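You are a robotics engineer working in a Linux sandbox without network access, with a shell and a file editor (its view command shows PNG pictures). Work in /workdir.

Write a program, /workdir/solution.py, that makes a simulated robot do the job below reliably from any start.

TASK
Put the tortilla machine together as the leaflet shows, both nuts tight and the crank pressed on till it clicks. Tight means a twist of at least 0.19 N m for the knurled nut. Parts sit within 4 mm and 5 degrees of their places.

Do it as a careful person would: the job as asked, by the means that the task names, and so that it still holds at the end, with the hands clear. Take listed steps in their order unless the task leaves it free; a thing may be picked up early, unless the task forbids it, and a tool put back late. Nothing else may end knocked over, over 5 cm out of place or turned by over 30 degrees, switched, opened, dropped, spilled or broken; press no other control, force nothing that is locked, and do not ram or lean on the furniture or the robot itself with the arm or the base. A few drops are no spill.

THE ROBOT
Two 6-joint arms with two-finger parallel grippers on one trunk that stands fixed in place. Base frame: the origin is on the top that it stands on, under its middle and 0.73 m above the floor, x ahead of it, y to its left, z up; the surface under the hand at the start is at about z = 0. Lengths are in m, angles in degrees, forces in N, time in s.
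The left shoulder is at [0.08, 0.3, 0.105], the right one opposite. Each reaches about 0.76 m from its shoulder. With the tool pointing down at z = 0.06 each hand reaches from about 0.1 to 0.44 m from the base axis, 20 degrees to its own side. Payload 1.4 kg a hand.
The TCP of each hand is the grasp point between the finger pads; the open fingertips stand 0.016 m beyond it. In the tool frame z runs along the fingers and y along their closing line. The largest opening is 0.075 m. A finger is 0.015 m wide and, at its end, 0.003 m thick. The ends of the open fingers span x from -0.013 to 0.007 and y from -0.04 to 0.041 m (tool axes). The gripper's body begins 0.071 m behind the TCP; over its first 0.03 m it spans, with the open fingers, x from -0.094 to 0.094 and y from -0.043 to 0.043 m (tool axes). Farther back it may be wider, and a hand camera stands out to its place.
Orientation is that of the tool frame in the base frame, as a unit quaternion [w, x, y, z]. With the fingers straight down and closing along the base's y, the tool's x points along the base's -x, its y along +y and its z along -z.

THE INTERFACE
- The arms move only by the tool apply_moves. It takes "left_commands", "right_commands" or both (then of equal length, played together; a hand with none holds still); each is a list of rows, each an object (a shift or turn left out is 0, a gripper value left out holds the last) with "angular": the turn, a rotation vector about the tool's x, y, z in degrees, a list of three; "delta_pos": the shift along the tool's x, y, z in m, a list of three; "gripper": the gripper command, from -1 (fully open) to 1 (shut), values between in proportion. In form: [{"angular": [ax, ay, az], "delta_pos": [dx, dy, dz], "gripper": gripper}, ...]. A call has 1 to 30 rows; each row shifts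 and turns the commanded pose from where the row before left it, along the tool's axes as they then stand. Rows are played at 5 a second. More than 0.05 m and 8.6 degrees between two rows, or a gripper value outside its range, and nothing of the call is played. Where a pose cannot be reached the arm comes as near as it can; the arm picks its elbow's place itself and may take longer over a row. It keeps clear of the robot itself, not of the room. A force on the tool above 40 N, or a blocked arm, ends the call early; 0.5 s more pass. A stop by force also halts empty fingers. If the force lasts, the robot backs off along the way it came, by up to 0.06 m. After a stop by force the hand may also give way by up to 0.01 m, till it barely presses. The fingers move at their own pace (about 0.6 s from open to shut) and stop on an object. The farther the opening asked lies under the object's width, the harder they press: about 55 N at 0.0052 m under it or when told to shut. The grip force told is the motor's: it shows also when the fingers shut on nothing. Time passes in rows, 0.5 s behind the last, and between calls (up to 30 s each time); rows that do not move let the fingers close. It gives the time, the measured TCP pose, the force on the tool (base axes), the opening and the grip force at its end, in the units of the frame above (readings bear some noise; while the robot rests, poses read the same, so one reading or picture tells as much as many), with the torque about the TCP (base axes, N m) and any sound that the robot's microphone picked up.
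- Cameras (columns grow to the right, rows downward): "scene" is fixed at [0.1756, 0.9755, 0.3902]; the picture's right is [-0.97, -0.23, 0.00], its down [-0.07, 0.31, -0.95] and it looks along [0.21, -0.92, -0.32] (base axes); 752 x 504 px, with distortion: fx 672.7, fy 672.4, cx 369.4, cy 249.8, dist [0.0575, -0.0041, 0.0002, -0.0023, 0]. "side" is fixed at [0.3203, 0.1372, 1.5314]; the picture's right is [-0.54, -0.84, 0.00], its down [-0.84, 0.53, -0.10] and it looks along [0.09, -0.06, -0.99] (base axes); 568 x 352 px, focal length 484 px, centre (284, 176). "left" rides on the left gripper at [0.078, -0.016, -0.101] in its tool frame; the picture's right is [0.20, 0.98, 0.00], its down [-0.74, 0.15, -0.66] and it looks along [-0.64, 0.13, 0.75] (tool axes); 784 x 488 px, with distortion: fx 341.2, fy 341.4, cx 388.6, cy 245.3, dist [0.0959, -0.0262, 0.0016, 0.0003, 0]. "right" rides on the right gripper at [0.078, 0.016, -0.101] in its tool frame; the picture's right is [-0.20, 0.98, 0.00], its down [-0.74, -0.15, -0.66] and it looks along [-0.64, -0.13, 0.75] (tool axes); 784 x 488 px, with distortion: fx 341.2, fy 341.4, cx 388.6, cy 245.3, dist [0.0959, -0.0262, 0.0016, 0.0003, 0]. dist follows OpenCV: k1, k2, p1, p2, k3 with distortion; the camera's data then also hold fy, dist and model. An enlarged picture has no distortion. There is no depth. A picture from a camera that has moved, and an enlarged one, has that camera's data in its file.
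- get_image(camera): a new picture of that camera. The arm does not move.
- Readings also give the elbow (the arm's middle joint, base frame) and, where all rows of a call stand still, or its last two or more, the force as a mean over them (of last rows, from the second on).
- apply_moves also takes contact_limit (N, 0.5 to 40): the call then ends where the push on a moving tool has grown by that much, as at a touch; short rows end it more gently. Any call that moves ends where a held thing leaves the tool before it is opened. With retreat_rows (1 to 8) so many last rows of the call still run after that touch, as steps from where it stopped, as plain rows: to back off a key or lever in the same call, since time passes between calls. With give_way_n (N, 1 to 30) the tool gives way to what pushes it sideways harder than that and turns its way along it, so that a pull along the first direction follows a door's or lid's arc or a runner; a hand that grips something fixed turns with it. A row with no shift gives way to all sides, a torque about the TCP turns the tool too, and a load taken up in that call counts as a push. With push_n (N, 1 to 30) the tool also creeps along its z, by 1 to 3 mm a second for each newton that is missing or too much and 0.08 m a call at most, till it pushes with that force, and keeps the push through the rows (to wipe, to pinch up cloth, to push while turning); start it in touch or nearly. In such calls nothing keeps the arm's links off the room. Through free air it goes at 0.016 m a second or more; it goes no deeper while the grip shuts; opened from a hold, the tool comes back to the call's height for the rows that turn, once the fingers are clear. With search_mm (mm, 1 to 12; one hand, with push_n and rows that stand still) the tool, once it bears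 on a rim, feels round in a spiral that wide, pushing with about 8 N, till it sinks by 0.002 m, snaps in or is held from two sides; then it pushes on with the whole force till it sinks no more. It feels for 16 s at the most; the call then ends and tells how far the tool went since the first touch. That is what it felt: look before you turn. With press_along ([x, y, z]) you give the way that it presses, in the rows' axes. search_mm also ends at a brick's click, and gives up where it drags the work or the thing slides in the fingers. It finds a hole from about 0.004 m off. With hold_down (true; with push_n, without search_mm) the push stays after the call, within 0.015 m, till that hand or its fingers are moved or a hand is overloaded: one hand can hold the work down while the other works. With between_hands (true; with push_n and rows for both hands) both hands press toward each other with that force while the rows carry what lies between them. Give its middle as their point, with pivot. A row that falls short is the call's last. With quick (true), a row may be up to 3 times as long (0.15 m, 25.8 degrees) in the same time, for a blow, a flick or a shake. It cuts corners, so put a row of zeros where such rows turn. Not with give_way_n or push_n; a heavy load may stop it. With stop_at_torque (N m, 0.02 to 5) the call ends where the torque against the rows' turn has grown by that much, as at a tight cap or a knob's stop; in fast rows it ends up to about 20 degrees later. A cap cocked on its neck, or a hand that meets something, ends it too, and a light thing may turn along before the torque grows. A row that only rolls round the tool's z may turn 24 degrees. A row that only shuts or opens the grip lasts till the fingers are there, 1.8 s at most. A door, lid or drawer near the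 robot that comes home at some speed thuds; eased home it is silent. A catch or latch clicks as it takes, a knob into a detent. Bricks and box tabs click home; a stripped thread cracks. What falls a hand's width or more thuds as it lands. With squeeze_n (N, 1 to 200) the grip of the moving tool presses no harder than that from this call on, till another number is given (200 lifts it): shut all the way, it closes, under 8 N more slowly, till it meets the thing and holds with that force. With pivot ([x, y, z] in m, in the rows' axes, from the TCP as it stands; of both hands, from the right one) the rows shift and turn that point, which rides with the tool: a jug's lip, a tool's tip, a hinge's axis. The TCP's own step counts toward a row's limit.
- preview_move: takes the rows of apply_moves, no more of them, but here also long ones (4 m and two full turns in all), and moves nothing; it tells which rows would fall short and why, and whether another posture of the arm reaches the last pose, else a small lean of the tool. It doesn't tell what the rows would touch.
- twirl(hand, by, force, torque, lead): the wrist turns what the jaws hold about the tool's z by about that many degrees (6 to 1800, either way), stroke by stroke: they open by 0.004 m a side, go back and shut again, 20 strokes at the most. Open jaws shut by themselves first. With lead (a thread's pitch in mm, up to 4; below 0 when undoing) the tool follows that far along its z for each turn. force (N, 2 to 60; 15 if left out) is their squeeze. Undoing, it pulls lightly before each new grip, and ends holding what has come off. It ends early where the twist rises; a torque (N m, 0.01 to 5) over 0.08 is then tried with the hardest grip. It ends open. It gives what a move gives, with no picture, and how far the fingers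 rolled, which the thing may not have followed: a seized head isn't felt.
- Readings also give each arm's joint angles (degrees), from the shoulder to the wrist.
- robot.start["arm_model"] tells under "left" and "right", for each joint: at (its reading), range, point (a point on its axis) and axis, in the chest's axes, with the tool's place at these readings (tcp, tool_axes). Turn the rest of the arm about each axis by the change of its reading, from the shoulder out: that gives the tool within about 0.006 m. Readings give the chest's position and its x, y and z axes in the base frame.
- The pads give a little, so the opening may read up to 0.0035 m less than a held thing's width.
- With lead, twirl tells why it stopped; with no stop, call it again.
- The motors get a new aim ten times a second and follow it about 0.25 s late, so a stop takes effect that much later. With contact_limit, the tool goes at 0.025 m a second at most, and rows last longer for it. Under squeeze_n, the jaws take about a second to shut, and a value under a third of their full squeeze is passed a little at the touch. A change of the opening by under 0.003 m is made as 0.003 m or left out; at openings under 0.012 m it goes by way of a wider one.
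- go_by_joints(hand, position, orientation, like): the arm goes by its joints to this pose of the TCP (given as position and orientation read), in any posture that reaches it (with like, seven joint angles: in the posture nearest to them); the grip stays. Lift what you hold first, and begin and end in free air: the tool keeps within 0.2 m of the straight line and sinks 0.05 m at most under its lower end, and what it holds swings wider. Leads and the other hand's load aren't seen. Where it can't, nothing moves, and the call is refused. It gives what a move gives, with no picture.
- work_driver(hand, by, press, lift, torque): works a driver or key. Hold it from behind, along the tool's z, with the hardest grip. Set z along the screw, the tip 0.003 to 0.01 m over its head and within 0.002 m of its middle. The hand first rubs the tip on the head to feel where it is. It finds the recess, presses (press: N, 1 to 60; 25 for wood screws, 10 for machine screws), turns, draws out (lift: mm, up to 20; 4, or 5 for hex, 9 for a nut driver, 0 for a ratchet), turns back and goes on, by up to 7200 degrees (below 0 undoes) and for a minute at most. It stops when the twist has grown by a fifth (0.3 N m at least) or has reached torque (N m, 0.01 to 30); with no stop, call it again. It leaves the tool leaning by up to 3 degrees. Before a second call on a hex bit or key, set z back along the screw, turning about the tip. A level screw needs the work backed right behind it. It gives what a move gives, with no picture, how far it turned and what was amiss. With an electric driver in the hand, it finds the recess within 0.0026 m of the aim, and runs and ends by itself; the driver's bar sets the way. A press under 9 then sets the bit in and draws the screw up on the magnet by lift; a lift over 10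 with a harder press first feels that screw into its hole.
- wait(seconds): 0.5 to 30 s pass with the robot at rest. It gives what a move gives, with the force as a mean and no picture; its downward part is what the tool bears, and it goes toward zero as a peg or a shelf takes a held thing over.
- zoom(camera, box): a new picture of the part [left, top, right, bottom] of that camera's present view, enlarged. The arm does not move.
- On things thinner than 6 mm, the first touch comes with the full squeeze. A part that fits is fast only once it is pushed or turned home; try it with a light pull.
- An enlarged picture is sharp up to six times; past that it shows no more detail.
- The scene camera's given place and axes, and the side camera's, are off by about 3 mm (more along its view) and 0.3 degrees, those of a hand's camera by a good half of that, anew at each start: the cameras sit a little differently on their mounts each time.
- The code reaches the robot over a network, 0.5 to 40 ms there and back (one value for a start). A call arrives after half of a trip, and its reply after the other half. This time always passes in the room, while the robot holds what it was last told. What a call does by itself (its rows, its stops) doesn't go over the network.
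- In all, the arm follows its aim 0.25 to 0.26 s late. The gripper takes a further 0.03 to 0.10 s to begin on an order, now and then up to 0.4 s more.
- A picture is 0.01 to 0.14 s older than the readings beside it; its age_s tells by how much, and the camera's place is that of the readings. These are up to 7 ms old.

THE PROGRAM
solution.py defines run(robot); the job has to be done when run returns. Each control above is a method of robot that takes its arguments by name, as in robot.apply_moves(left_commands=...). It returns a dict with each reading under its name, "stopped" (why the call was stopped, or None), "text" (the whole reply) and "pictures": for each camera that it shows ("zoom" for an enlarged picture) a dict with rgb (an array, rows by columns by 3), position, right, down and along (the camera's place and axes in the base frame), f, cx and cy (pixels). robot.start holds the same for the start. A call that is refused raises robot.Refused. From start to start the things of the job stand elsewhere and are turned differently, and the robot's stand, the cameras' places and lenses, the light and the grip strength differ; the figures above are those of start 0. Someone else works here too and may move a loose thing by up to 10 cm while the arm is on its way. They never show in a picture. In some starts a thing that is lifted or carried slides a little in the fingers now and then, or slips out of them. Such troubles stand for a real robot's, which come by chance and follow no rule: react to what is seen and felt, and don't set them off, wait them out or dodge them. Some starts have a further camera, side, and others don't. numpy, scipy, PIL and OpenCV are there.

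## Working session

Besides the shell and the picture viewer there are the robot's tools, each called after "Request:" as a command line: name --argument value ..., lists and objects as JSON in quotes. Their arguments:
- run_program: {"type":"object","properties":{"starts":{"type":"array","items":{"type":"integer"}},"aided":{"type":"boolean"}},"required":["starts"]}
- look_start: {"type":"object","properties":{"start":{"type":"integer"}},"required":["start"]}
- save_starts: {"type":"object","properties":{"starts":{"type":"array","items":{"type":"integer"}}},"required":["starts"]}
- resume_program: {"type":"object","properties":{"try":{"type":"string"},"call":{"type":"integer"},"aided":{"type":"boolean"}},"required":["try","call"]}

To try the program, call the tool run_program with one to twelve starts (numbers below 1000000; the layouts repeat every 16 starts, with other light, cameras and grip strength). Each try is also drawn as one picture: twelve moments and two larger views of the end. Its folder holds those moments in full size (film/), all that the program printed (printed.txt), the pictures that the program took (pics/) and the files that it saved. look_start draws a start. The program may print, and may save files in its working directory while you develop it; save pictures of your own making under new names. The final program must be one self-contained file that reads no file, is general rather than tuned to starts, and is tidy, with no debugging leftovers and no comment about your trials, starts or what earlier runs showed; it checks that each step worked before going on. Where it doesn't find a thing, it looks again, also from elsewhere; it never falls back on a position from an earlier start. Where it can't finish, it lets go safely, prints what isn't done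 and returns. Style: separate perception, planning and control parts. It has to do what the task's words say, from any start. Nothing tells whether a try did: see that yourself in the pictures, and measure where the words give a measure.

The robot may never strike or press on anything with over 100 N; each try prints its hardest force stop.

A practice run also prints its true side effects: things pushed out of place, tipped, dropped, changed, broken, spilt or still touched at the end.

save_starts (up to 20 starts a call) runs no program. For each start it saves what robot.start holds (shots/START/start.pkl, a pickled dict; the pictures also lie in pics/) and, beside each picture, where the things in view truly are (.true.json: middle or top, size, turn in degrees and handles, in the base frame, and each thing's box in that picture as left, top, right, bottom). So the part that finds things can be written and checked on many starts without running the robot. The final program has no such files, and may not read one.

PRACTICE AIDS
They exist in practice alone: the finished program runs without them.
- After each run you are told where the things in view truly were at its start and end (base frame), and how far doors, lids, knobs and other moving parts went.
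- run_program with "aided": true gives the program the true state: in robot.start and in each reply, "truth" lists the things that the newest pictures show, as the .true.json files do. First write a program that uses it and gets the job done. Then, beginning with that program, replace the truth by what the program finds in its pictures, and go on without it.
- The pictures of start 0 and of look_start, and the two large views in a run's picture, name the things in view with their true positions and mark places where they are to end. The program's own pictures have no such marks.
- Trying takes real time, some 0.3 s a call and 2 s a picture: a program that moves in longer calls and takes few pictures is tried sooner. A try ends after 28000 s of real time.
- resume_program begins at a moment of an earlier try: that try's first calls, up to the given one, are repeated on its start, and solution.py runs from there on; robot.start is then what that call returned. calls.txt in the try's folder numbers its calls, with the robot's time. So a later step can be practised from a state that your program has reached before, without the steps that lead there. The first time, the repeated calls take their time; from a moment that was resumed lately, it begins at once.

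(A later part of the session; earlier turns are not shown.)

```bash
cd /workdir && cat src/d_vision.py; cat src/b_models.py
```

```text
# =============================================================================
# Perception: matching a model to one picture
# =============================================================================

DICE = np.random.default_rng(0)

# Hue (degrees in Lab), its spread, and the range of saturation of each coloured tone.
TONES = {"red": (36, 9, 0.68, 2.0), "brown": (44, 12, 0.3, 0.62), "blue": (279, 18, 0.32, 2.0),
         "yellow": (87, 8, 0.6, 2.0), "brass": (78, 16, 0.5, 2.0), "wood": (72, 8, 0.27, 0.48)}


def ramp(values, start, end):
    return np.clip((values - start) / (end - start), 0, 1)


class View:
    """A picture without distortion, and what is read from it."""

    WAYS = 8

    def __init__(self, picture, cast=(1, 1, 1)):
        rgb = picture["rgb"]
        self.height, self.width = rgb.shape[:2]
        self.focus = np.array([picture["f"], picture.get("fy", picture["f"])])
        self.middle = np.array([picture["cx"], picture["cy"]]) - 0.5
        lens = np.array([[self.focus[0], 0, self.middle[0]], [0, self.focus[1], self.middle[1]], [0, 0, 1]])
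        us, vs = cv2.initUndistortRectifyMap(lens, np.array(picture.get("dist", np.zeros(5)), float), None, lens,
                                             (self.width, self.height), cv2.CV_32FC1)
        self.valid = (us > 3) & (us < self.width - 4) & (vs > 3) & (vs < self.height - 4)
        self.valid[:3] = self.valid[-3:] = self.valid[:, :3] = self.valid[:, -3:] = False
        self.rgb = cv2.remap(rgb, us, vs, cv2.INTER_CUBIC, borderMode=cv2.BORDER_REPLICATE)
        balanced = self.rgb.astype(np.float32) / np.float32(255 * np.asarray(cast))
        self.lab = cv2.GaussianBlur(cv2.cvtColor(balanced.clip(0, 1), cv2.COLOR_RGB2Lab), (0, 0), 0.7)

    def pixels(self, points):
        return points[..., :2] / np.maximum(points[..., 2:], 1e-3) * self.focus + self.middle

    def cells(self, points):
        """Row and column of points in the camera's axes; points outside fall on the border."""
        uv = self.pixels(points) + 0.5
        return (np.clip(uv[..., 1], 0, self.height - 1).astype(np.intp),
                np.clip(uv[..., 0], 0, self.width - 1).astype(np.intp))

    def tones(self, names, cells=...):
        """How well each pixel, or each of those given, fits each tone, from 0 to 1."""
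        light, a, b = np.moveaxis(cv2.GaussianBlur(self.lab, (0, 0), 0.8)[cells], -1, 0)
        saturation, hue = np.sqrt(a * a + b * b) / (light + 16), np.degrees(np.arctan2(b, a))

        def fit(name):
            if name in TONES:
                middle, width, low, high = TONES[name]
                return (ramp(180 - np.abs(np.abs(hue - middle) - 180), 2 * width, width)
                        * ramp(saturation, low - 0.1, low) * ramp(saturation, high + 0.1, high))
            if name == "black":
                return ramp(light, 40, 28)
            grey = ramp(saturation, 0.33, 0.22) * ramp(-a / (light + 16), 0.1, 0.05)
            return grey * ramp(light, *{"white": (20, 34), "steel": (12, 22)}[name])

        return np.array([fit(name) for name in names], np.float32).reshape(len(names), *light.shape)

    def slope(self, cells):
        return np.hypot(*(cv2.Sobel(self.lab[..., 0], cv2.CV_32F, *order, scale=1 / 8)[cells] for order in ((1, 0), (0, 1))))

    def edge_map(self, reach):
        """For each way an edge can run, whether one runs that way within reach pixels."""
        dx, dy = (cv2.Sobel(self.lab, cv2.CV_32F, *order, scale=1 / 8) for order in ((1, 0), (0, 1)))
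        xx, yy, xy = (cv2.GaussianBlur(m @ np.ones(3, np.float32), (0, 0), 1.2) for m in (dx * dx, dy * dy, dx * dy))
        power = np.hypot(xx - yy, 2 * xy)
        way = np.arctan2(2 * xy, xx - yy) + np.pi
        layers = np.zeros((self.WAYS, self.height, self.width), np.float32)
        for k in range(self.WAYS):
            layer = power / (power + 3) * ramp(np.cos(way - 2 * np.pi * k / self.WAYS), 0.55, 0.9)
            layers[k] = cv2.GaussianBlur(cv2.dilate(layer, np.ones((reach | 1, reach | 1), np.uint8)), (0, 0), reach / 3)
        return layers - 0.7 * layers.mean(axis=0)

    def free_of(self, covers):
        """The pixels that none of the shapes, given with their poses before the camera, covers."""
        mask = np.zeros((self.height, self.width), np.uint8)
        for shape, place in covers:
            for solid in shape.solids:
                corners = carry(place, solid.corners)
                if corners[:, 2].max() > 0.01:
                    corners[:, 2] = np.maximum(corners[:, 2], 0.005)
                    cv2.fillConvexPoly(mask, cv2.convexHull(np.round(self.pixels(corners)).astype(np.int32)), 1)
        return self.valid & (cv2.dilate(mask, np.ones((5, 5), np.uint8)) == 0)


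def facing_edges(shape, eye):
    rays = eye - shape.points
    first, second = np.sum(rays * shape.normal1, axis=1) > 0, np.sum(rays * shape.normal2, axis=1) > 0
    return np.flatnonzero(np.where(shape.sharp, first | second, first ^ second))


def facing_spots(shape, eye):
    """Spots of a known tone that face the eye; polished steel shows its tone on top alone."""
    facing = np.sum(unit(eye - shape.spots) * shape.spot_normals, axis=1) > 0.2
    mirror = (shape.spot_tones == "steel") & (shape.spot_normals[:, 2] < 0.5)
    return np.flatnonzero(facing & ~mirror & (shape.spot_tones != ""))


def in_sight(view, shape, place, points, covers):
    """Which of the shape's points the picture shows."""
    seen = carry(place, points)
    shown = (seen[:, 2] > 0.02) & view.valid[view.cells(seen)]
    shown[shown] = ~shape.hides(inverse(place)[:3, 3], points[shown])
    for other, where, grow in covers:
        back = inverse(where)
        shown[shown] = ~other.hides(back[:3, 3], carry(back, seen[shown]), grow)
    return shown


class Edges:
    """The model's visible edges at one pose, and the picture's contrast across each."""

    def __init__(self, view, shape, place, covers, reach):
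        chosen = facing_edges(shape, inverse(place)[:3, 3])
        seen = carry(place, shape.points[chosen])
        step = view.pixels(seen + shape.length[chosen, None] * shape.along[chosen] @ place[:3, :3].T) - view.pixels(seen)
        size = np.minimum(np.linalg.norm(step, axis=1), 12)
        keep = np.diff(np.floor(np.r_[0, np.cumsum(size)] / 3)) > 0
        keep[keep] = in_sight(view, shape, place, shape.points[chosen[keep]], covers)
        chosen, seen, along = chosen[keep], seen[keep], unit(step[keep])
        self.reach, self.size, self.pixels = reach, np.maximum(size[keep], 3), view.pixels(seen)
        across = np.c_[-along[:, 1], along[:, 0]]
        rate = np.c_[across, -np.sum(across * seen[:, :2], axis=1) / seen[:, 2]] * view.focus[0] / seen[:, 2:]
        rate = rate @ place[:3, :3]
        self.rates = np.c_[rate, np.cross(shape.points[chosen], rate)]
        if len(chosen):
            line = self.pixels[:, None] + np.arange(-reach - 1, reach + 2)[None, :, None] * across[:, None]
            strips = [cv2.remap(view.lab, (line + aside * along[:, None]).astype(np.float32), None, cv2.INTER_LINEAR,
                                borderMode=cv2.BORDER_REPLICATE) for aside in (-1.5, 0, 1.5)]
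            profile = sum(strips) / 3
            contrast = np.linalg.norm(profile[:, 2:] - profile[:, :-2], axis=2) / 2
            lengthwise = np.linalg.norm(strips[2] - strips[0], axis=2)[:, 1:-1] / 3
            self.contrast = contrast * ramp(lengthwise / (contrast + 0.5), 0.6, 0.25)
            before, here, after = contrast[:, :-2], contrast[:, 1:-1], contrast[:, 2:]
            peak = (here > before) & (here >= after) & (here > 0.8)
            self.offsets = (np.arange(1 - reach, reach)
                            + peak * 0.5 * (before - after) / np.minimum(before - 2 * here + after, -1e-6))
            self.strength = peak * np.minimum(self.contrast[:, 1:-1] / 3, 1.5) ** 1.5

    def best_twist(self, start, cov):
        """Tries twists at random, ever nearer to the best, for the one that lies on most contrast."""
        some = np.arange(0, len(self.rates), max(1, len(self.rates) // 250))
        merit = np.minimum(self.contrast[some] / 3, 1)
        merit -= merit.mean(axis=1, keepdims=True)
        best = start
        for k in range(6):
            soft = cv2.GaussianBlur(merit, (0, 1), max(0.7, self.reach / 10 * 0.7 ** k), sigmaY=0.01)
            soft[:, [0, -1]] = 0
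            twists = best + DICE.normal(size=(1200, 6)) @ np.linalg.cholesky(cov + 1e-14 * np.eye(6)).T
            twists[0] = best
            cells = np.clip(twists @ self.rates[some].T + self.reach + 0.5, 0, 2 * self.reach).astype(np.intp)
            order = np.argsort(-soft[np.arange(len(some)), cells].mean(axis=1))[:40]
            best, cov = twists[order[0]], 0.8 * np.cov(twists[order].T) + 0.05 * cov
        return best

    def pair(self, twist, blur, aside=0.0):
        """The offset of the picture's edge that goes with each sample, and the trust in it."""
        pull = self.strength * np.exp(-0.5 * ((self.offsets - (self.rates @ twist + aside)[:, None]) / blur) ** 2)
        total = pull.sum(axis=1)
        nearest = self.offsets[np.arange(len(pull)), pull.argmax(axis=1)]
        offsets = nearest if blur < 1.6 else (pull * self.offsets).sum(axis=1) / (total + 1e-9)
        return offsets, total / (total + 0.15)


class Match:
    """A fitted pose before the camera, what the edges tell about it, and how well they fit."""

    def __init__(self, place, knowledge=np.zeros((6, 6))):
        self.place, self.knowledge, self.pull = place, knowledge, np.zeros(6)
        self.support = self.tint = self.clutter = self.length = self.reach = 0.0
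        self.taken = False

    @property
    def merit(self):
        return self.support * ramp(self.tint, -0.1, 0.75) * ramp(self.clutter, 1.5, 0.1) * ramp(self.length, 10, 50)

    @property
    def evidence(self):
        """The length of edge (pixels) that fits better than it would by chance."""
        return (self.merit - 0.4) * self.length

    def credible(self, least):
        """The wider the search was, the better a match has to be."""
        return self.merit > least + 0.13 * ramp(self.reach, 8, 30)


def match(view, shape, guess, cov, covers=(), known=False):
    """Fits the shape's edges to the picture, from a guess with the given covariance; a known thing may lie in the dark."""
    prior, place, reach = np.linalg.inv(cov), guess, None
    edges = Edges(view, shape, place, covers, 2)
    if len(edges.size) < 8:
        return Match(guess)
    widest = int(np.clip(2.8 * np.sqrt(np.mean(np.sum(edges.rates @ cov * edges.rates, axis=1))), 6, 56))
    for reach in sorted({widest, max(widest // 2, 5), max(widest // 4, 5), 4}, reverse=True) + [4]:
        edges = Edges(view, shape, place, covers, reach)
        if len(edges.size) < 8:
            return Match(guess)
        rates, moved, twist = edges.rates, to_twist(inverse(guess) @ place), np.zeros(6)
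        if reach > 7:
            twist = edges.best_twist(twist, np.linalg.inv(prior + rates.T @ rates / len(rates) / (reach / 3.5) ** 2))
        for blur in np.geomspace(max(reach / 7, 1.3), max(reach / 12, 0.8), 5):
            offsets, trust = edges.pair(twist, blur)
            weights = trust * edges.size / 8 / blur ** 2
            knowledge = rates.T @ (rates * weights[:, None])
            twist = np.linalg.solve(knowledge + prior, rates.T @ (weights * offsets) - prior @ moved)
        place = place @ from_twist(twist)
    found = Match(place)
    found.knowledge, found.pull = knowledge, rates.T @ (weights * (offsets - rates @ twist))
    found.support = np.average(edges.pair(twist, 0.7)[1], weights=edges.size)
    found.length, found.reach = edges.size.sum(), widest
    spots = facing_spots(shape, inverse(place)[:3, 3])
    spots = spots[in_sight(view, shape, place, shape.spots[spots], covers)]
    cells = rows, columns = view.cells(carry(place, shape.spots[spots]))
    names, which = np.unique(shape.spot_tones[spots], return_inverse=True)
    fits = np.maximum(view.tones(names, cells)[which, np.arange(len(spots))], known * 0.65 * ramp(view.lab[cells][:, 0], 28, 12))
    telling = np.where(shape.spot_tones[spots] == "black", 20.0, 1.0)
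    found.tint = np.average(fits, weights=telling) if len(fits) > 3 else 0.6
    inner = np.linalg.norm(np.c_[columns, rows][:, None] - edges.pixels, axis=2).min(axis=1, initial=99) > 3.5
    inner &= (shape.spot_tones[spots] != "steel") | (shape.spot_normals[spots, 2] > 0.999)
    found.clutter = np.sum(ramp(view.slope(cells)[inner], 2, 4)) / (inner.sum() + 3)
    return found


@functools.lru_cache(maxsize=None)
def sketch(shape, bearing, rise, edge_count=56, spot_count=16):
    """A few edge samples and spots that show when the shape is seen from that direction."""
    bearing, rise = np.radians([bearing, rise])
    eye = shape.centre + 0.3 * np.array([np.cos(bearing) * np.cos(rise), np.sin(bearing) * np.cos(rise), np.sin(rise)])
    edges, spots = facing_edges(shape, eye), facing_spots(shape, eye)
    edges, spots = edges[~shape.hides(eye, shape.points[edges])], spots[~shape.hides(eye, shape.spots[spots])]
    if not len(spots):
        spots = np.flatnonzero(shape.spot_tones != "")
    lengths = np.cumsum(shape.length[edges])
    return (edges[np.searchsorted(lengths, (np.arange(edge_count) + 0.5) / edge_count * lengths[-1])],
            spots[np.arange(spot_count) * len(spots) // spot_count])


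def scan(view, camera, kind, rest, area, free, count=3):
    """The likeliest places on the table for a part lying that way, by its tones and edges."""
    shape, back = kind.shape, inverse(camera)
    step = float(np.clip(shape.radius / 13, 2.5 * MM, 10 * MM))
    grid = np.stack(np.meshgrid(*(np.arange(*ends, step) for ends in area), [4 * MM]), axis=-1).reshape(-1, 3)
    names, counts = np.unique(shape.spot_tones[shape.spot_tones != ""], return_counts=True)
    tones = np.where(free, view.tones(names), np.nan)
    tone_of = np.searchsorted(names, shape.spot_tones).clip(0, len(names) - 1)
    middles = carry(back, grid + carry(rest, shape.centre))
    near = max(3, int(0.8 * shape.radius * view.focus[0] / 0.3)) | 1
    hint = cv2.blur(np.nan_to_num(tones[counts.argmax()]), (near, near))[view.cells(middles)]
    inside = np.all(np.abs(view.pixels(middles) - view.middle) < view.middle + near / 2, axis=1)
    grid = grid[inside & (hint > 0.04) & (middles[:, 2] > 0.04) & (np.linalg.norm(middles, axis=1) < 0.52)]
    if not len(grid):
        return []
    edges = np.where(free, view.edge_map(max(3, int(1.3 * step * view.focus[0] / 0.3))), np.nan)
    round_one = kind.axis is not None and abs(rest[2, kind.axis]) > 0.99
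    sweep = 360 / len(kind.same) if abs(rest[2, 2]) > 0.99 else 360
    found = []
    for yaw in [0] if round_one else np.linspace(0, sweep, int(np.radians(sweep) * shape.radius / step / 1.7), False):
        way = turn(z=yaw) @ rest
        rays = unit((camera[:3, 3] - grid - carry(way, shape.centre)) @ way[:3, :3])
        codes = (np.round(np.degrees(np.arctan2(rays[:, 1], rays[:, 0])) / 15) * 100
                 + np.round(np.degrees(np.arcsin(rays[:, 2])) / 15) + 50).astype(int)
        codes, which = np.unique(codes, return_inverse=True)
        sketches = [sketch(shape, code // 100 * 15, (code % 100 - 50) * 15) for code in codes]
        origins, before = (grid @ back[:3, :3].T).astype(np.float32), back @ way
        spots = np.array([s[1] for s in sketches])[which]
        tint = seen_mean(tones[(tone_of[spots], *view.cells(carry(before, shape.spots)[spots] + origins[:, None]))])
        good = np.flatnonzero(tint > 0.4)
        samples = np.array([s[0] for s in sketches])[which[good]]
        scores = edge_fit(view, edges, shape, before, samples, origins[good]) * ramp(tint[good], 0.1, 0.8)
        found += [(scores[k], pose(grid[good[k]]) @ way) for k in np.argsort(-scores)[:60]]
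    best = []
    for score, place in sorted(found, key=lambda entry: -entry[0]):
        if score > 0.12 and len(best) < count and not any(alike(kind, place, other) for _, other in best):
            best.append((score, place))
    return best


def edge_fit(view, edges, shape, place, samples, shifts):
    """For each shift of the shape before the camera, how well its edge samples lie on the picture's edges."""
    seen = carry(place, shape.points)[samples] + shifts[:, None]
    along = (shape.along @ place[:3, :3].T)[samples]
    run = along[..., :2] - seen[..., :2] * along[..., 2:] / seen[..., 2:]
    ways = np.round(np.arctan2(run[..., 1], run[..., 0]) / np.pi * View.WAYS).astype(np.intp) % View.WAYS
    return seen_mean(edges[(ways, *view.cells(seen))])


def seen_mean(values):
    """The mean of each row over the samples in sight; rows that are largely hidden count less."""
    shown = np.isfinite(values).sum(axis=1)
    return np.nansum(values, axis=1) / np.maximum(shown, 0.6 * values.shape[1])


def alike(kind, a, b, leeway=1.0):
    apart = np.linalg.norm(carry(a, kind.shape.centre) - carry(b, kind.shape.centre))
    return (apart < leeway * (0.2 * kind.shape.radius + 5 * MM)
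            and gap(nearest_twin(kind, a, b), b)[1] < 20 * leeway)


# =============================================================================
# Models: the parts (in millimetres) and how the leaflet puts them together
# =============================================================================
# The machine's axes: origin on the table midway between the side walls, x from the
# open front to the back stop, y along the rollers toward the gears, z up.

SIDES = (-1, 1)
WALL_Y, WALL_TOP, SLOT_X, AXLE_Z = 68.1, 105.0, 23.55, 79.8
BAR_TOP, STUD_TOP, BOARD_TOP = 112.8, 123.0, 8.0


def span(side, a, b):
    return sorted((side * a, side * b))


def chamfered(xs, ys, z0, z1, cut, length, *tone):
    """A block whose end at z1 is cut back by cut over the given length."""
    inner = [(low + cut, high - cut) for low, high in (xs, ys)]
    return tapered([(xs, ys, z0), (xs, ys, z1 - np.sign(z1 - z0) * length), (*inner, z1)], *tone)


def frame_shape():
    solids = [box((-74.8, 74.8), (-79.7, 104.3), (0, 11.8), "red"), box((58.7, 66.5), (-62.1, 62.1), (11.8, 25.2), "red")]
    for side in SIDES:
        wall = span(side, WALL_Y - 6, WALL_Y + 6)
        solids.append(box((-50, 50), wall, (11.8, 74.8), "red"))
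        solids += [chamfered(xs, wall, 74.8, WALL_TOP, 0.85, 3.2, "red")
                   for xs in ((-50, -29.35), (-17.8, 17.8), (29.35, 50))]
        solids.append(turned(2, [(WALL_TOP, 2.9), (STUD_TOP - 1, 2.9), (STUD_TOP, 2.1)],
                             centre=(0, side * WALL_Y), sides=16))
        solids.append(box(span(side, 53.9, 60.1), (86.6, 103.5), (11.8, 49.7), "red"))
        solids += [box(span(side, 46.1, 53.9), ys, (11.8, 49.7), "red") for ys in ((86.6, 92.5), (97.7, 103.5))]
    return Shape(solids)


def roller_shape(tone, shaft_end):
    return Shape([turned(1, [(-60, 21.5), (-58.5, 23), (58.5, 23), (60, 21.5)], tone, sides=32),
                  turned(1, [(shaft_end, 4.2), (shaft_end + 1, 4.95), (78, 4.95)], sides=16),
                  turned(1, [(78, 23.2), (85.5, 23.2)], "brass", sides=20)], spacing=2 * MM)


def cradle_shape():
    ends = [span(side, 63, 72.8) for side in SIDES]
    return Shape([box((-11.9, 11.9), ys, (-27, -5), "wood") for ys in ends]
                 + [box(span(side, 5.7, 11.9), ys, (-5, 3.6), "wood") for ys in ends for side in SIDES])


def bar_shape():
    feet = [chamfered(span(side, 18.55, 28.45), (-5.65, 5.65), 18.9, 0, 0.7, 1.7, "brass") for side in SIDES]
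    return Shape([box((-50, 50), (-9, 9), (18.9, 26.7), "steel")] + feet,
                 [(2, (x, 0), 4.0, z, facing) for x in (-40, 0, 40) for z, facing in ((26.7, 1), (18.9, -1))],
                 spacing=1.5 * MM)


def nut_shape():
    return Shape([turned(2, [(4.9, 12.4), (15, 12.4)], "brass", sides=32), turned(2, [(0, 7.05), (4.9, 7.05)], "brass")],
                 [(2, (0, 0), 3.3, 15, 1), (2, (0, 0), 3.3, 0, -1)], spacing=1.2 * MM)


def guard_shape():
    return Shape([box((-53, 53), (-2, 2), (0, 98.6), "yellow"), box((-44.1, 44.1), (-10, -2), (95.1, 98.6), "yellow")],
                 spacing=2 * MM)


def holder_shape():
    return Shape([box((-34.8, 34.8), span(side, 2.5, 10.6), (0, 24), "wood") for side in SIDES])


def hopper_shape():
    solids = []
    for side in SIDES:
        end, length = span(side, 48.05, 51.05), (-48.05, 48.05)
        solids += [box(span(side, 33.9, 36.9), length, (28, 52), "steel"), box((-36.9, 36.9), end, (28, 52), "steel"),
                   box((-39.8, 39.8), end, (11.1, 28), "steel"),
                   tapered([((-26, 26), end, 11.1), ((-20, 20), end, 2.1)], "steel"),
                   tapered([(span(side, 33.9, 36.9), length, 28), (span(side, 17, 20), length, 2.1)], "steel"),
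                   box(span(side, 35, 45), (-74, 74), (8, 11.1), "steel")]
        solids += [turned(2, [(0, 1.8), (1.5, 3), (8, 3)], centre=(side * 40, y), sides=16) for y in (-WALL_Y, WALL_Y)]
    return Shape(solids, spacing=2 * MM)


def lid_shape():
    return Shape([box((-38, 38), (-52, 52), (7.8, 12), "brown"),
                  chamfered((-33, 33), (-47.3, 47.3), 7.8, 0, 1.5, 1.5, "brown"),
                  turned(2, [(12, 9.85), (24, 9.85)], "brown"),
                  turned(2, [(24, 9.85), (28.3, 12.7), (33.2, 12.3), (34, 11)], "brown")], spacing=2 * MM)


def slide_shape():
    return Shape([box((-62, 62), (-60.5, 60.5), (0, 4), "white"), box((59, 62), (-57.5, 57.5), (4, 10.4), "white"),
                  chamfered((-61.8, -56), (-19.2, 19.2), 4, 29.5, 1, 1, "black")]
                 + [box((-62, 62), span(side, 57.5, 60.5), (4, 10.4), "white") for side in SIDES], spacing=2 * MM)


def crank_shape():
    """Origin in the mouth of the bore, the arm along x."""
    return Shape([turned(1, [(-26, 10.05), (0, 10.05)], "steel"), box((0, 54), (-25.2, -20.4), (-5.7, 5.7), "steel"),
                  turned(1, [(-26.4, 7), (-20.4, 7)], "brown", centre=(52.2, 0)),
                  turned(1, [(-66, 9), (-65, 10), (-29.4, 10), (-26.4, 7)], "brown", centre=(52.2, 0))],
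                 [(1, (0, 0), 5.45, 0, 1)], spacing=1.5 * MM)


def rack_shape():
    """The towel rack on the wall behind the table: four arms, two with cloths; origin under its hinge."""
    solids = []
    for z, bearing, cloth in ((250, 140, 55), (280, 175, None), (310, 215, 105), (340, 106, None)):
        arm = [turned(0, [(15, 5.5), (355, 5.5)], "steel", centre=(0, z), sides=12),
               turned(0, [(354, 5), (360, 9), (366, 9), (372, 4)], "black", centre=(0, z), sides=12)]
        if cloth:
            arm.append(tapered([((80, 315), (-9, 9), z + 9), ((70, 325), (-28, 28), cloth)], outline=False))
        solids += [Solid(carry(turn(z=bearing), part.corners / MM), part.tone, part.outline) for part in arm]
    return Shape(solids, spacing=4 * MM)


def gripper_shape(opening):
    """The fingers and the slide behind them, in the tool's axes."""
    layers = (((-6, 5.8), (0, 2.95), 15.5), ((-27, 7.3), (0, 6.55), -12.1),
              ((-44.3, 7.2), (1.6, 14.6), -31.6), ((-62, 7.5), (2.3, 21.4), -48.5))
    solids = [box((-90, 10), (-44, 44), (-78, -52), outline=False)]
    for side in SIDES:
        half = opening / MM / 2
        placed = [(xs, span(side, half + a, half + b), z) for xs, (a, b), z in layers]
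        solids += [tapered(placed[k:k + 2], "black") for k in range(3)]
        solids.append(box((-90, 9.5), span(side, half + 1.3, half + 22.4), (-71, -48.5), outline=False))
    return Shape(solids, spacing=1.5 * MM)


def at(x=0.0, y=0.0, z=0.0):
    return shift(x * MM, y * MM, z * MM)


class Kind:
    """A kind of part: its shape, the turns that leave it the same, the ways it can lie, and its weight (N)."""

    def __init__(self, name, shape, same=(), lies=(), axis=None, weight=0.0):
        self.name, self.shape, self.axis, self.weight = name, shape, axis, weight
        self.same = [np.eye(4), *same]
        self.rests = [self.resting(way) for way in (np.eye(4), *lies)]
        levers = np.sqrt(np.sum(shape.half_size ** 2) - shape.half_size ** 2)
        about = adjoint(pose(shape.centre))
        self.floor = about @ spread(0.15, 0.15, 0.15, *np.degrees(0.3 * MM / levers)) @ about.T

    def resting(self, way):
        """The pose of the part turned that way, its middle over the origin, on the plane z = 0."""
        middle = carry(way, self.shape.centre)
        return shift(-middle[0], -middle[1], -carry(way, self.shape.corners)[:, 2].min()) @ way


HALF_TURN = [turn(z=180)]
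FRAME = Kind("frame", frame_shape())
BOARD = Kind("board", Shape([box((-125, 125), (-150, 150), (0, BOARD_TOP), "wood")], spacing=5 * MM), HALF_TURN)
RACK = Kind("towel rack", rack_shape())
CRADLE = Kind("cradle", cradle_shape())
HOLDER = Kind("holder", holder_shape())
WHITE = Kind("white roller", roller_shape("white", -99.5), axis=1, weight=3.0)
BLUE = Kind("blue roller", roller_shape("blue", -77.5), axis=1, weight=3.0)
BAR = Kind("bearing bar", bar_shape(), HALF_TURN, [turn(x=80), turn(x=180)], weight=0.6)
NUT = Kind("nut", nut_shape(), lies=[turn(x=25), turn(x=50), turn(x=85), turn(x=180)], axis=2, weight=0.4)
GUARD = Kind("gear guard", guard_shape(), lies=[turn(x=-90), turn(x=85)], weight=0.6)
HOPPER = Kind("hopper", hopper_shape(), HALF_TURN, [turn(y=79), turn(x=180)], weight=1.8)
LID = Kind("lid", lid_shape(), HALF_TURN, [turn(y=139)], weight=0.4)
SLIDE = Kind("slide", slide_shape(), lies=[turn(y=171)], weight=0.9)
CRANK = Kind("crank", crank_shape(), lies=[turn(x=180)], weight=0.6)

STANDS = {WHITE: CRADLE, BLUE: CRADLE, GUARD: HOLDER}
STORED = {kind: Kind(kind.name, Shape(kind.shape.solids + stand.shape.solids)) for kind, stand in STANDS.items()}
```

```bash
cd /workdir && cat devrun.py replay.py t47.py t46.py sol_mix.py chaos.py build.py ev.sh lg.sh
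```

```text
"""dev harness: logging, overlays, checkpoints"""
import os,io,traceback
from devtools import *
import dl
KINDS={('K',n):k for n,k in vars(dl).items() if isinstance(k,Kind)}
class Pk(pickle.Pickler):
    def persistent_id(s,o):
        if isinstance(o,Kind): return [n for n,k in KINDS.items() if k is o][0] if o in KINDS.values() else ('S',o.name)
        if isinstance(o,Proxy): return ('R','')
class Un(pickle.Unpickler):
    def persistent_load(s,p):
        p=tuple(p)
        return s.robot if p[0]=='R' else KINDS[p] if p[0]=='K' else [k for k in STORED.values() if k.name==p[1]][0]
class Proxy:
    def __init__(s,r): s.r=r; s.n=0; s.start=r.start; s.Refused=r.Refused; s.t=0; s.truth=None
    def __getattr__(s,name):
        f=getattr(s.r,name)
        def g(**k):
            s.n+=1; rep=f(**k); s.t=rep.get('t',s.t)
            if name=='apply_moves':
                with open('moves.pkl','ab') as fh: pickle.dump((s.n,k,{a:b for a,b in rep.items() if a not in('pictures','truth')},[t.kind.name for t in CUR['job'].world.things if isinstance(t.parent,Tool)]),fh)
            if rep.get('truth') and name in('get_image',): s.truth=rep['truth']
            if any(w in rep.get('text','').lower() for w in('click','sound','thud','crack','hear')): log('SOUND',[l for l in rep['text'].split('\n') if any(w in l.lower() for w in('click','sound','thud','crack','hear'))])
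            if s.t>CUR.get('limit',3000): raise SystemError('time limit')
            if rep.get('stopped'): log('STOP',name,rep['stopped'])
            for key in rep:
                if key not in SEEN and not key.startswith(('left_','right_','left j','right j')): log('KEY',key,rep[key])
            return rep
        return g
CUR={}; SEEN={'stops so far','taken','t','pictures','text','stopped','truth','chest position','chest axes'}
def log(*a):
    r=CUR.get('r'); line='[%d %.0fs] '%(r.n,r.t) if r else ''
    with open('log.txt','a') as f: print(line+' '.join(map(str,a)),file=f)
def mm(T): t=to_twist(T); return '(%.1f %.1f %.1f|%.1f %.1f %.1f)'%(*t[:3]*1e3,*np.degrees(t[3:]))
def sig(C): d=np.sqrt(np.diag(C)); return 's(%.1f %.1f %.1f|%.1f %.1f %.1f)'%(*d[:3]*1e3,*np.degrees(d[3:]))
def wrap(cls,name,before=None,after=None):
    f=getattr(cls,name)
    def g(s,*a,**k):
        if before: before(s,*a,**k)
        out=f(s,*a,**k)
        if after: after(s,out,*a,**k)
        return out
    setattr(cls,name,g)
def after_track_all(s,out,hand,view,sought=None,slack=None):
    if 'r' not in CUR: return
    r=CUR['r']
    if r.n!=CUR.get('lastpic'):
        CUR['lastpic']=r.n; os.makedirs('ov',exist_ok=True); cv2.imwrite('ov/%04d.jpg'%r.n,world_overlay(s.world,hand,view),[1,88])
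    if sought is not None:
        w=s.world; fr=w.all(FRAME)[0]
        log(' look',hand[0],sought.kind.name,'merit %.2f'%out.merit,'' if out.taken else 'NOT TAKEN','moved',mm(inverse(CUR['before'])@w.between(fr,sought)[0]),'at',mm(w.between(fr,sought)[0]),sig(w.doubt(fr,sought)),CUR.get('fm',''))
def before_track_all(s,hand,view,sought=None,slack=None):
    CUR['fm']=-1
    if sought is not None: CUR['before']=s.world.between(s.world.all(FRAME)[0],sought)[0]
def after_track(s,out,hand,view,thing,slack=None,loose=None):
    CUR['last']=out
def after_anchor(s,out,*a): CUR['fm']='-' if out is None else '%s %.2f/%.0f'%(out.kind.name[:4],CUR['last'].merit,CUR['last'].length)
wrap(Sight,'anchor',None,after_anchor)
wrap(Sight,'track_all',before_track_all,after_track_all); wrap(Sight,'track',None,after_track)
wrap(Hands,'set_fingers',None,lambda s,out,hand,o,**k:log(' fingers',hand[0],'%.1f -> %.1f'%(o*1e3,out*1e3),'F',s.reply[hand+'_gripper_force']))
def force(s,hand): return np.round(s.hands.reply.get(hand+'_contact_force'),0)
wrap(Worker,'lower',None,lambda s,out,thing,seat,grasp,a,b:log(' lower %.1f->%.1f: %.1f'%(a*1e3,b*1e3,out*1e3),force(s,grasp.hand)))
wrap(Worker,'wiggle',None,lambda s,out,thing,seat,grasp,h:log(' wiggle',out))
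def after_approach(s,g,thing,seat,grips=None):
    if g is None: log('approach: no grasp'); return
    log('approach',seat.name,g.hand,'c%.1f rel%.1f w%.1f'%(g.cost,g.release*1e3,g.grip.width*1e3),mm(g.grip.place))
wrap(Worker,'approach',None,after_approach)
wrap(Job,'attempt',None,lambda s,out,seat:(log('DONE' if seat.done else 'FAILED',seat.name,mm(seat.part.place) if seat.part else ''),save(s,seat.name)))
wrap(Worker,'search',lambda s,near,*a:log('search',np.round(near*1e3),[k.name for k in s.sight.missing()]),lambda s,out,near,*a:log('searched; missing',[k.name for k in s.sight.missing()]))
wrap(Worker,'press',None,lambda s,out,thing,seat,grasp:log(' pressed',mm(s.world.between(s.frame,thing)[0])))
wrap(Job,'screw_down',None,lambda s,out,seat,bar,**k:log('screwed',[mm(b.lie()) for b in s.seats[2:4]]))
_mf=dl.misfit
def _misfit(*a):
    out=_mf(*a); log(' misfit %.2f'%(out*1e3)); return out
dl.misfit=_misfit
wrap(Worker,'look_again',lambda s,t:log('look again',t.kind.name))
wrap(Job,'slacken',None,lambda s,out,seat:log('slackened'))
wrap(Job,'inspect',None,lambda s,out:[log(' final',seat.name,seat.done,mm(inverse(seat.home)@seat.lie())) for seat in s.seats])
def after_survey(job,out):
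    s=int(os.getcwd().split('start')[-1].split('_')[0])%16
    fy=[t for t in truth_list(s) if 'frame' in t['name']][0]['centre'][1]; log('survey',compare(job.world,truth_list(s)),'rack',None if job.world.rack is None else ((job.world.rack[:2,3]-[0.819,fy-0.365])*1e3).round()); save(job,'survey')
wrap(Worker,'survey',None,after_survey)
wrap(Job,'straighten',lambda s,seat,aside:log('straighten from',mm(seat.lie()),'to %.1f'%(aside*1e3)),lambda s,out,seat,aside:log('straightened',mm(seat.lie())))
wrap(Worker,'post_lookout',None,lambda s,out,hand,thing:log(' lookout',out,np.round(s.world.tools[hand].q)))
def after_send(s,out,hand,rows,**k):
    if k.get('quick'): log(' stroke',len(rows),s.reply[hand+'_contact_force'],s.reply[hand+'_wrist_torque'],'%.1f'%(s.reply[hand+'_opening']*1e3),'lag',mm(inverse(forward(hand,s.wish[hand]))@forward(hand,s.world.tools[hand].q)))
wrap(Hands,'send',None,after_send)
import builtins
dl.print=lambda *a:(log('PRINT',*a),builtins.print(*a))
def save(job,tag):
    r=CUR['r']; os.makedirs('st',exist_ok=True); rep=job.hands.reply; job.hands.reply={k:v for k,v in rep.items() if k!='pictures'}
    with open('st/%d.pkl'%r.n,'wb') as f: Pk(f).dump(job)
    import resource; log('== checkpoint',tag,'cpu %.0f'%time.process_time(),'mem %.0f'%(resource.getrusage(0).ru_maxrss/1e3))
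def load(path,robot):
    with open(path,'rb') as f: u=Un(f); u.robot=robot; return u.load()
def begin(robot,resume=None):
    r=Proxy(robot); CUR['r']=r
    if resume:
        job=load('/workdir/runs/%s/st/%d.pkl'%resume,r); r.n=resume[1]
        fresh=leaflet()
        for a,b in zip(fresh,job.seats): a.part=b.part; a.done=b.done; a.tries=getattr(b,'tries',0)
        job.seats=fresh; job.unseen=getattr(job,'unseen',None)
    else: job=Job(r)
    CUR['job']=job; return job
def guarded(f):
    def run(robot):
        try: f(robot)
        except Exception: log(traceback.format_exc())
    return run
def true(*names):
    log('   TRUE',[(t['name'].split()[-1],np.round(np.array(t['centre'])*1e3).astype(int).tolist(),t.get('yaw'),t.get('tilt')) for t in CUR['r'].truth or [] if any(n in t['name'] for n in names)])
"""offline replay of a dev run from a checkpoint: the code gets the recorded replies and pictures"""
from t31 import *
import glob,tempfile
def pictures(run):
    calls=[l.split() for l in open('/workdir/runs/%s/calls.txt'%run)]; ns=[int(c[0]) for c in calls if c[3]=='get_image']
    fs=sorted((f for f in glob.glob('/workdir/runs/%s/pics/*.png'%run) if not os.path.basename(f).startswith('000')),key=lambda f:int(os.path.basename(f).split('_')[0]))
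    return dict(zip(ns[-len(fs):],fs))
def picture(f):
    p=json.load(open(f[:-3]+'json')); p['rgb']=cv2.imread(f)[...,::-1].copy(); return p
class End(BaseException): pass
class Fake:
    class Refused(Exception): pass
    def __init__(s,run,n,end):
        s.mv={m[0]:m[2] for m in moves(run)}; s.pics=pictures(run); s.n=n; s.end=end; s.start=None; s.last=s.mv[max(k for k in s.mv if k<=n)]
    def apply_moves(s,**k):
        if s.n+1 in s.mv: s.n+=1; s.last=s.mv[s.n]
        else: s.last=dict(s.last,stopped=None)
        CUR['r'].n=s.n; return s.last
    def get_image(s,camera):
        s.n=min(k for k in s.pics if k>s.n and camera in s.pics[k]); CUR['r'].n=s.n
        if s.n>s.end: raise End
        return {'pictures':{camera:picture(s.pics[s.n])}}
def replay(run,cp,end,what=None):
    fake=Fake(run,cp,end); os.makedirs('/workdir/runs/rp',exist_ok=True); os.chdir('/workdir/runs/rp')
    for f in ('log.txt','moves.pkl'):
        if os.path.exists(f): os.remove(f)
    job=begin(fake,(run,cp))
    try:
        if what: what(job)
        else: job.assemble()
    except End: pass
    os.chdir('/workdir'); return job
if __name__=='__main__': replay(sys.argv[1],int(sys.argv[2]),int(sys.argv[3]))
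from replay import *
m=dl.match
def match(view,shape,*a):
    f=m(view,shape,*a)
    if shape is NUT.shape and f.length: print(CUR['r'].n,'sup %.2f tint %.2f clut %.2f len %.0f reach %d merit %.2f'%(f.support,f.tint,f.clutter,f.length,f.reach,f.merit),mm(inverse(a[0])@f.place))
    return f
dl.match=match
replay('027_start46',168,200)
from devrun import *
class R: start=None; Refused=Exception
for a in sys.argv[1:]:
    run,n=a.split(':'); job=load('runs/%s/st/%s.pkl'%(run,n),Proxy(R)); w=job.world
    seat=job.seats[6]; th=w.all(GUARD)[0]; g=choose_grasp(w,th,seat); t=w.tools[g.hand]
    print(a,g.hand,g.cost,mm(g.grip.place),gap(g.poses(t,th)[0],th.pose@g.grip.place),slack(t.joints_at(g.poses(t,th))))
import sys; sys.path.insert(0,'/workdir')
from devrun import *
@guarded
def run(robot):
    job=begin(robot); CUR['limit']=1900
    if int(os.getcwd().split('start')[-1].split('_')[0])>=1000:
        import chaos; chaos.drops(job)
    else: log('UNDONE',job.carry_out())
"""practice only: opens the fingers in transit, as a slip would"""
from devrun import *
RNG=np.random.default_rng(start_number:=int(os.getcwd().split('start')[-1].split('_')[0]) if 'start' in os.getcwd() else 0)
ARMED=set()
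_send=Hands.send
def send(s,hand,rows,**k):
    load=s.world.load(hand)
    if load is not None and load.kind in ARMED and len(rows)>9:
        ARMED.discard(load.kind); n=int(RNG.integers(4,8)); rows=[dict(r) for r in rows]
        rows[n-1].update(s.finger_row(s.world.tools[hand].opening+0.02)); _send(s,hand,rows[:n+2],**k)
        s.lead[hand],s.wish[hand]=np.zeros(6),s.world.tools[hand].q; s.resume_from_reading(hand,1.0)
        log('SLIP',load.kind.name,'row',n,'from',mm(load.pose)); raise Trouble('slipped')
    return _send(s,hand,rows,**k)
Hands.send=send
def drops(job):
    job.survey(); used=[]
    for seat in job.seats[::-1]:
        try:
            things=[t for t in job.world.all(seat.kind) if t not in used]
            if not things: continue
            ARMED.add(seat.kind)
            try: job.bring(things[0],seat)
            except Trouble as t: log('trouble',t)
            ARMED.clear(); job.free_hand(); before=list(job.world.things); job.search(job.last_seen)
            for t in job.world.things:
                if t not in before:
                    used.append(t); g=choose_grasp(job.world,t,seat)
                    log('FOUND',t.kind.name,mm(t.pose),'tilt %.0f'%np.degrees(np.arccos(t.pose[2,2])),'grasp',g and round(g.cost,1))
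            true(seat.name.split()[-1]); save(job,'drop')
        except Trouble as t: log('trouble2',t)
    job.finish()
import glob
open('/workdir/solution.py','w').write(''.join(open(f).read() for f in sorted(glob.glob('/workdir/src/*.py'))))
#!/bin/bash
# ev.sh runprefix : notable events per start
for d in runs/$1*; do [ -f $d/log.txt ] || continue; echo "== $d"; grep -E "PRINT|NOT TAKEN|wiggle F|straightened|look again|search |STOP.*(force|left the|blocked)|UNDONE|Traceback|Error|free spot" $d/log.txt | sed 's/ merit / m/; s/ moved.*//; s/ [0-9]*s\]/]/; s/; the commanded.*//' | cut -c1-90 | uniq | tr '\n' ';'; echo; done
#!/bin/bash
# lg.sh run from to
grep -v "stops so far\|KEY taken" runs/$1/log.txt | awk -F'[][ ]' -v a=$2 -v b=$3 '$2>=a && $2<=b' | sed 's/ merit / m/; s/ moved / mv/; s/ frame / f/; s/ s([^)]*)//' | cut -c1-${4:-170}
```

```bash
cd /workdir && ./lg.sh 029_start66 215 300 200; grep -h -A3 "lower" runs/02[5-9]_start*/log.txt | grep -E "lower 7.0|lower [0-9.]+->-1.0|wiggle" | head -0
```

```text
[215 411s]  stroke 14 [-7.9, 2.3, -0.3] [-0.18, -0.5, 0.04] 23.8 lag (-3.4 1.1 1.7|0.3 -1.0 0.4)
[216 415s]  stroke 16 [0.3, -0.5, -0.4] [0.02, 0.0, -0.02] 31.6 lag (0.8 1.3 0.4|-0.2 -0.1 0.1)
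[217 415s]  look l nut m0.84  mv(0.0 0.0 -0.1|0.0 0.0 -0.1) at (0.5 -67.7 113.2|0.4 -0.1 -163.6) fram 0.65/1749
[218 418s] STOP apply_moves stopped in row 4 (left hand): the torque grew by the amount asked; the commanded pose is now the measured one
[218 418s] KEY stopped in row 4 (left hand) the torque grew by the amount asked; the commanded pose is now the measured one
[218 418s]  stroke 14 [-1.3, 0.9, 0.4] [0.01, -0.1, 0.08] 22.7 lag (0.0 0.0 0.0|0.0 0.0 0.0)
[219 420s]  stroke 9 [-0.5, -0.7, 0.8] [0.03, 0.06, 0.0] 31.6 lag (0.1 0.9 -1.4|-0.3 -0.1 0.5)
[220 422s] STOP apply_moves stopped in row 4 (left hand): the torque grew by the amount asked; the commanded pose is now the measured one
[220 422s] KEY stopped in row 4 (left hand) the torque grew by the amount asked; the commanded pose is now the measured one
[220 422s]  stroke 14 [-1.6, 2.1, 0.6] [-0.04, -0.19, -0.13] 22.1 lag (0.0 0.0 0.0|0.0 0.0 0.0)
[223 425s]  look l bearing bar m0.76  mv(0.1 0.2 -0.0|-0.0 0.0 0.2) at (0.3 -68.4 86.6|-0.2 -0.1 -0.5) fram 0.65/1509
[225 429s]  look l bearing bar m0.86  mv(0.0 -0.1 0.0|0.0 0.0 0.1) at (0.3 -68.5 86.6|-0.1 -0.1 -0.4) blue 0.81/598
[227 433s]  look l bearing bar m0.82  mv(0.0 0.0 -0.0|0.0 -0.0 -0.0) at (0.4 -68.5 86.6|-0.1 -0.1 -0.4) whit 0.89/319
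[227 433s] screwed ['(0.4 -68.5 86.6|-0.1 -0.1 -0.4)', '(0.4 69.0 86.9|0.6 0.1 0.2)']
[227 433s]  misfit 0.35
[227 433s] DONE nut (0.1 -68.1 113.3|-0.0 -0.0 -163.7)
[227 433s] == checkpoint nut cpu 127 mem 327
[229 441s]  look l nut m0.84  mv(-0.6 -0.6 0.0|-0.0 0.0 -0.0) at (20.5 168.4 7.0|0.5 -0.6 -0.4) fram 0.75/768
[231 443s]  look l nut m0.85  mv(-0.0 0.0 0.2|-0.0 0.0 -0.1) at (20.5 168.4 7.2|0.4 -0.6 -0.5) fram 0.77/1315
[231 443s] approach nut left c1.1 rel0.0 w24.8 (-3.3 -1.9 20.0|-44.1 164.5 3.9)
[234 448s]  fingers l 0.0 -> 22.4 F 52.5
[236 450s]  look l nut m0.83  mv(-0.8 1.2 0.0|0.2 0.3 0.5) at (18.9 170.0 33.8|0.5 -0.0 -0.2) fram 0.75/1185
[238 454s]  look l nut m0.85  mv(0.5 0.3 -0.0|0.0 0.2 0.3) at (-1.4 65.9 139.3|0.1 0.2 -44.9) blue 0.83/909
[241 457s]  look l nut m0.85  mv(0.0 0.3 0.2|-0.0 0.1 -0.0) at (0.1 67.8 126.4|-0.1 0.1 -45.2) blue 0.85/905
[243 460s]  lower 7.0->-1.0: 3.3 [ 3. -1.  4.]
[247 472s]  wiggle False
[249 473s]  look l nut m0.84  mv(-0.2 -0.2 0.0|0.1 0.0 -0.0) at (-0.2 68.0 122.4|-0.2 -0.9 -45.1) blue 0.85/896
[252 476s]  look l nut m0.01 NOT TAKEN mv(0.0 0.0 -0.0|0.0 0.0 -0.0) at (-0.2 67.9 119.2|-0.2 -0.9 -45.1) blue 0.85/896
[253 482s]  lookout True [50. -2. 95. 68. 75. 60.]
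[254 482s]  look r nut m0.02 NOT TAKEN mv(0.0 0.0 0.0|-0.0 0.0 -0.0) at (-0.2 67.9 119.2|-0.2 -0.9 -45.1) bear 0.71/372
[255 486s] PRINT nut: the nut is not where it was
[255 486s] FAILED nut 
[255 486s] == checkpoint nut cpu 134 mem 327
[255 486s] look again nut
[257 488s]  look l nut m0.02 NOT TAKEN mv(0.0 -0.0 0.0|0.0 0.0 -0.0) at (-0.2 67.9 119.2|-0.2 -0.9 -45.1) fram 0.74/932
[260 495s]  look r nut m0.00 NOT TAKEN mv(0.0 -0.0 0.0|0.0 0.0 -0.0) at (-0.2 67.9 119.2|-0.2 -0.9 -45.1) -
[260 495s] search [327. 197. 119.] ['nut']
[276 529s] searched; missing []
[276 529s] approach: no grasp
[276 529s] approach: no grasp
[276 529s] PRINT nut: the nut cannot be gripped where it lies
[276 529s] FAILED nut 
[276 529s] == checkpoint nut cpu 147 mem 327
[276 529s] approach: no grasp
[276 529s] approach: no grasp
[276 529s] PRINT nut: the nut cannot be gripped where it lies
[276 529s] FAILED nut 
[276 529s] == checkpoint nut cpu 148 mem 327
[276 529s] approach: no grasp
[276 529s] approach: no grasp
[276 529s] PRINT nut: the nut cannot be gripped where it lies
[276 529s] FAILED nut 
[276 529s] == checkpoint nut cpu 149 mem 327
[276 529s] approach: no grasp
[276 529s] approach: no grasp
[276 529s] PRINT nut: the nut cannot be gripped where it lies
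[276 529s] FAILED nut 
[276 529s] == checkpoint nut cpu 151 mem 327
[276 529s] approach: no grasp
[276 529s] approach: no grasp
[276 529s] PRINT nut: the nut cannot be gripped where it lies
[276 529s] FAILED nut 
[276 529s] == checkpoint nut cpu 152 mem 327
[278 544s] UNDONE ['nut', 'gear guard', 'hopper', 'lid', 'slide', 'crank']
```

```bash
cd /workdir && for d in runs/02[5-9]_start*; do [ -f $d/log.txt ] || continue; echo -n "$(basename $d): "; awk '/approach nut/{p=1} p&&/lower|wiggle/{printf "%s ", $0} p&&/look . nut/{last=$0} /stroke/{if(p){print ""; p=0}}' $d/log.txt | sed -E 's/\[[0-9]+ [0-9]+s\] +//g; s/\[[-0-9. ]+\]//g; s/lower //g; s/wiggle /w/g' | tr '\n' '|'; echo; done
```

```text
025_start16: 7.0->-1.0: -0.6  |7.0->-1.0: 0.6  |
025_start18: 7.0->-1.0: 0.1  |7.0->-1.0: 0.1  |
025_start22: 7.0->-1.0: 0.5  |7.0->-1.0: 1.7  |
025_start25: 7.0->-1.0: 3.6  wTrue 1.6->-1.0: -0.7  |7.0->-1.0: 3.0  wTrue 1.0->-1.0: -0.7  |
025_start29: 7.0->-1.0: 2.9  wTrue 0.9->-1.0: -1.2  |7.0->-1.0: -0.5  |
026_start32: 7.0->-1.0: -0.5  |7.0->-1.0: 0.5  |
026_start35: 7.0->-1.0: 3.3  wTrue 1.3->-1.0: -1.0  |7.0->-1.0: 0.1  |
026_start36: 7.0->-1.0: -0.5  |7.0->-1.0: -0.2  |
026_start43: 7.0->-1.0: 2.8  wTrue 0.8->-1.0: -0.6  |7.0->-1.0: 3.3  wTrue 1.3->-1.0: -0.4  |
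026_start46: 
027_start46: 7.0->-1.0: 3.5  wTrue 1.5->-1.0: -0.5  7.0->-1.0: 3.5  wTrue 1.5->-1.0: -0.5  7.0->-1.0: 3.3  wTrue 1.3->-1.0: -0.6  7.0->-1.0: 2.7  wTrue 0.7->-1.0: -1.1  7.0->-1.0: -1.7  |7.0->-1.0: -1.1  |
027_start49: 7.0->-1.0: 3.2  wTrue 1.2->-1.0: -0.6  |7.0->-1.0: 2.5  wTrue 0.5->-1.0: 0.3  |
027_start53: 7.0->-1.0: 2.3  wTrue 0.3->-1.0: -1.2  |7.0->-1.0: 1.5  |
027_start55: 7.0->-1.0: 1.9  |7.0->-1.0: 2.9  wTrue 0.9->-1.0: 0.1  |
027_start58: 7.0->-1.0: -0.6  |7.0->-1.0: -0.6  |
027_start63: 7.0->-1.0: 0.7  |7.0->-1.0: 2.1  wTrue 0.1->-1.0: -0.4  |
028_start67: 7.0->-1.0: 0.7  |7.0->-1.0: 3.0  wTrue 1.0->-1.0: -0.5  |
028_start71: 7.0->-1.0: 5.8  wTrue 3.8->-1.0: 3.6  wTrue 1.6->-1.0: 0.9  |7.0->-1.0: 0.2  |
028_start79: 7.0->-1.0: 1.3  |7.0->-1.0: -0.3  |
028_start81: 7.0->-1.0: 3.3  wFalse 7.0->-1.0: -0.7  |7.0->-1.0: -0.3  |
029_start1008: 
029_start1011: 
029_start1013: 
029_start66: 7.0->-1.0: 1.2  |7.0->-1.0: 3.3  wFalse 
029_start68: 7.0->-1.0: -0.6  |7.0->-1.0: -1.3  |
029_start70: 7.0->-1.0: 2.9  wTrue 0.9->-1.0: -0.7  |7.0->-1.0: 0.1  |
029_start73: 7.0->-1.0: -0.7  |7.0->-1.0: 2.7  wTrue 0.7->-1.0: -0.5  |
029_start76: 7.0->-1.0: 3.8  wTrue 1.8->-1.0: 0.6  |7.0->-1.0: 3.4  wTrue 1.4->-1.0: -0.3  |
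029_start78: 7.0->-1.0: -1.1  |7.0->-1.0: 0.1  |
```

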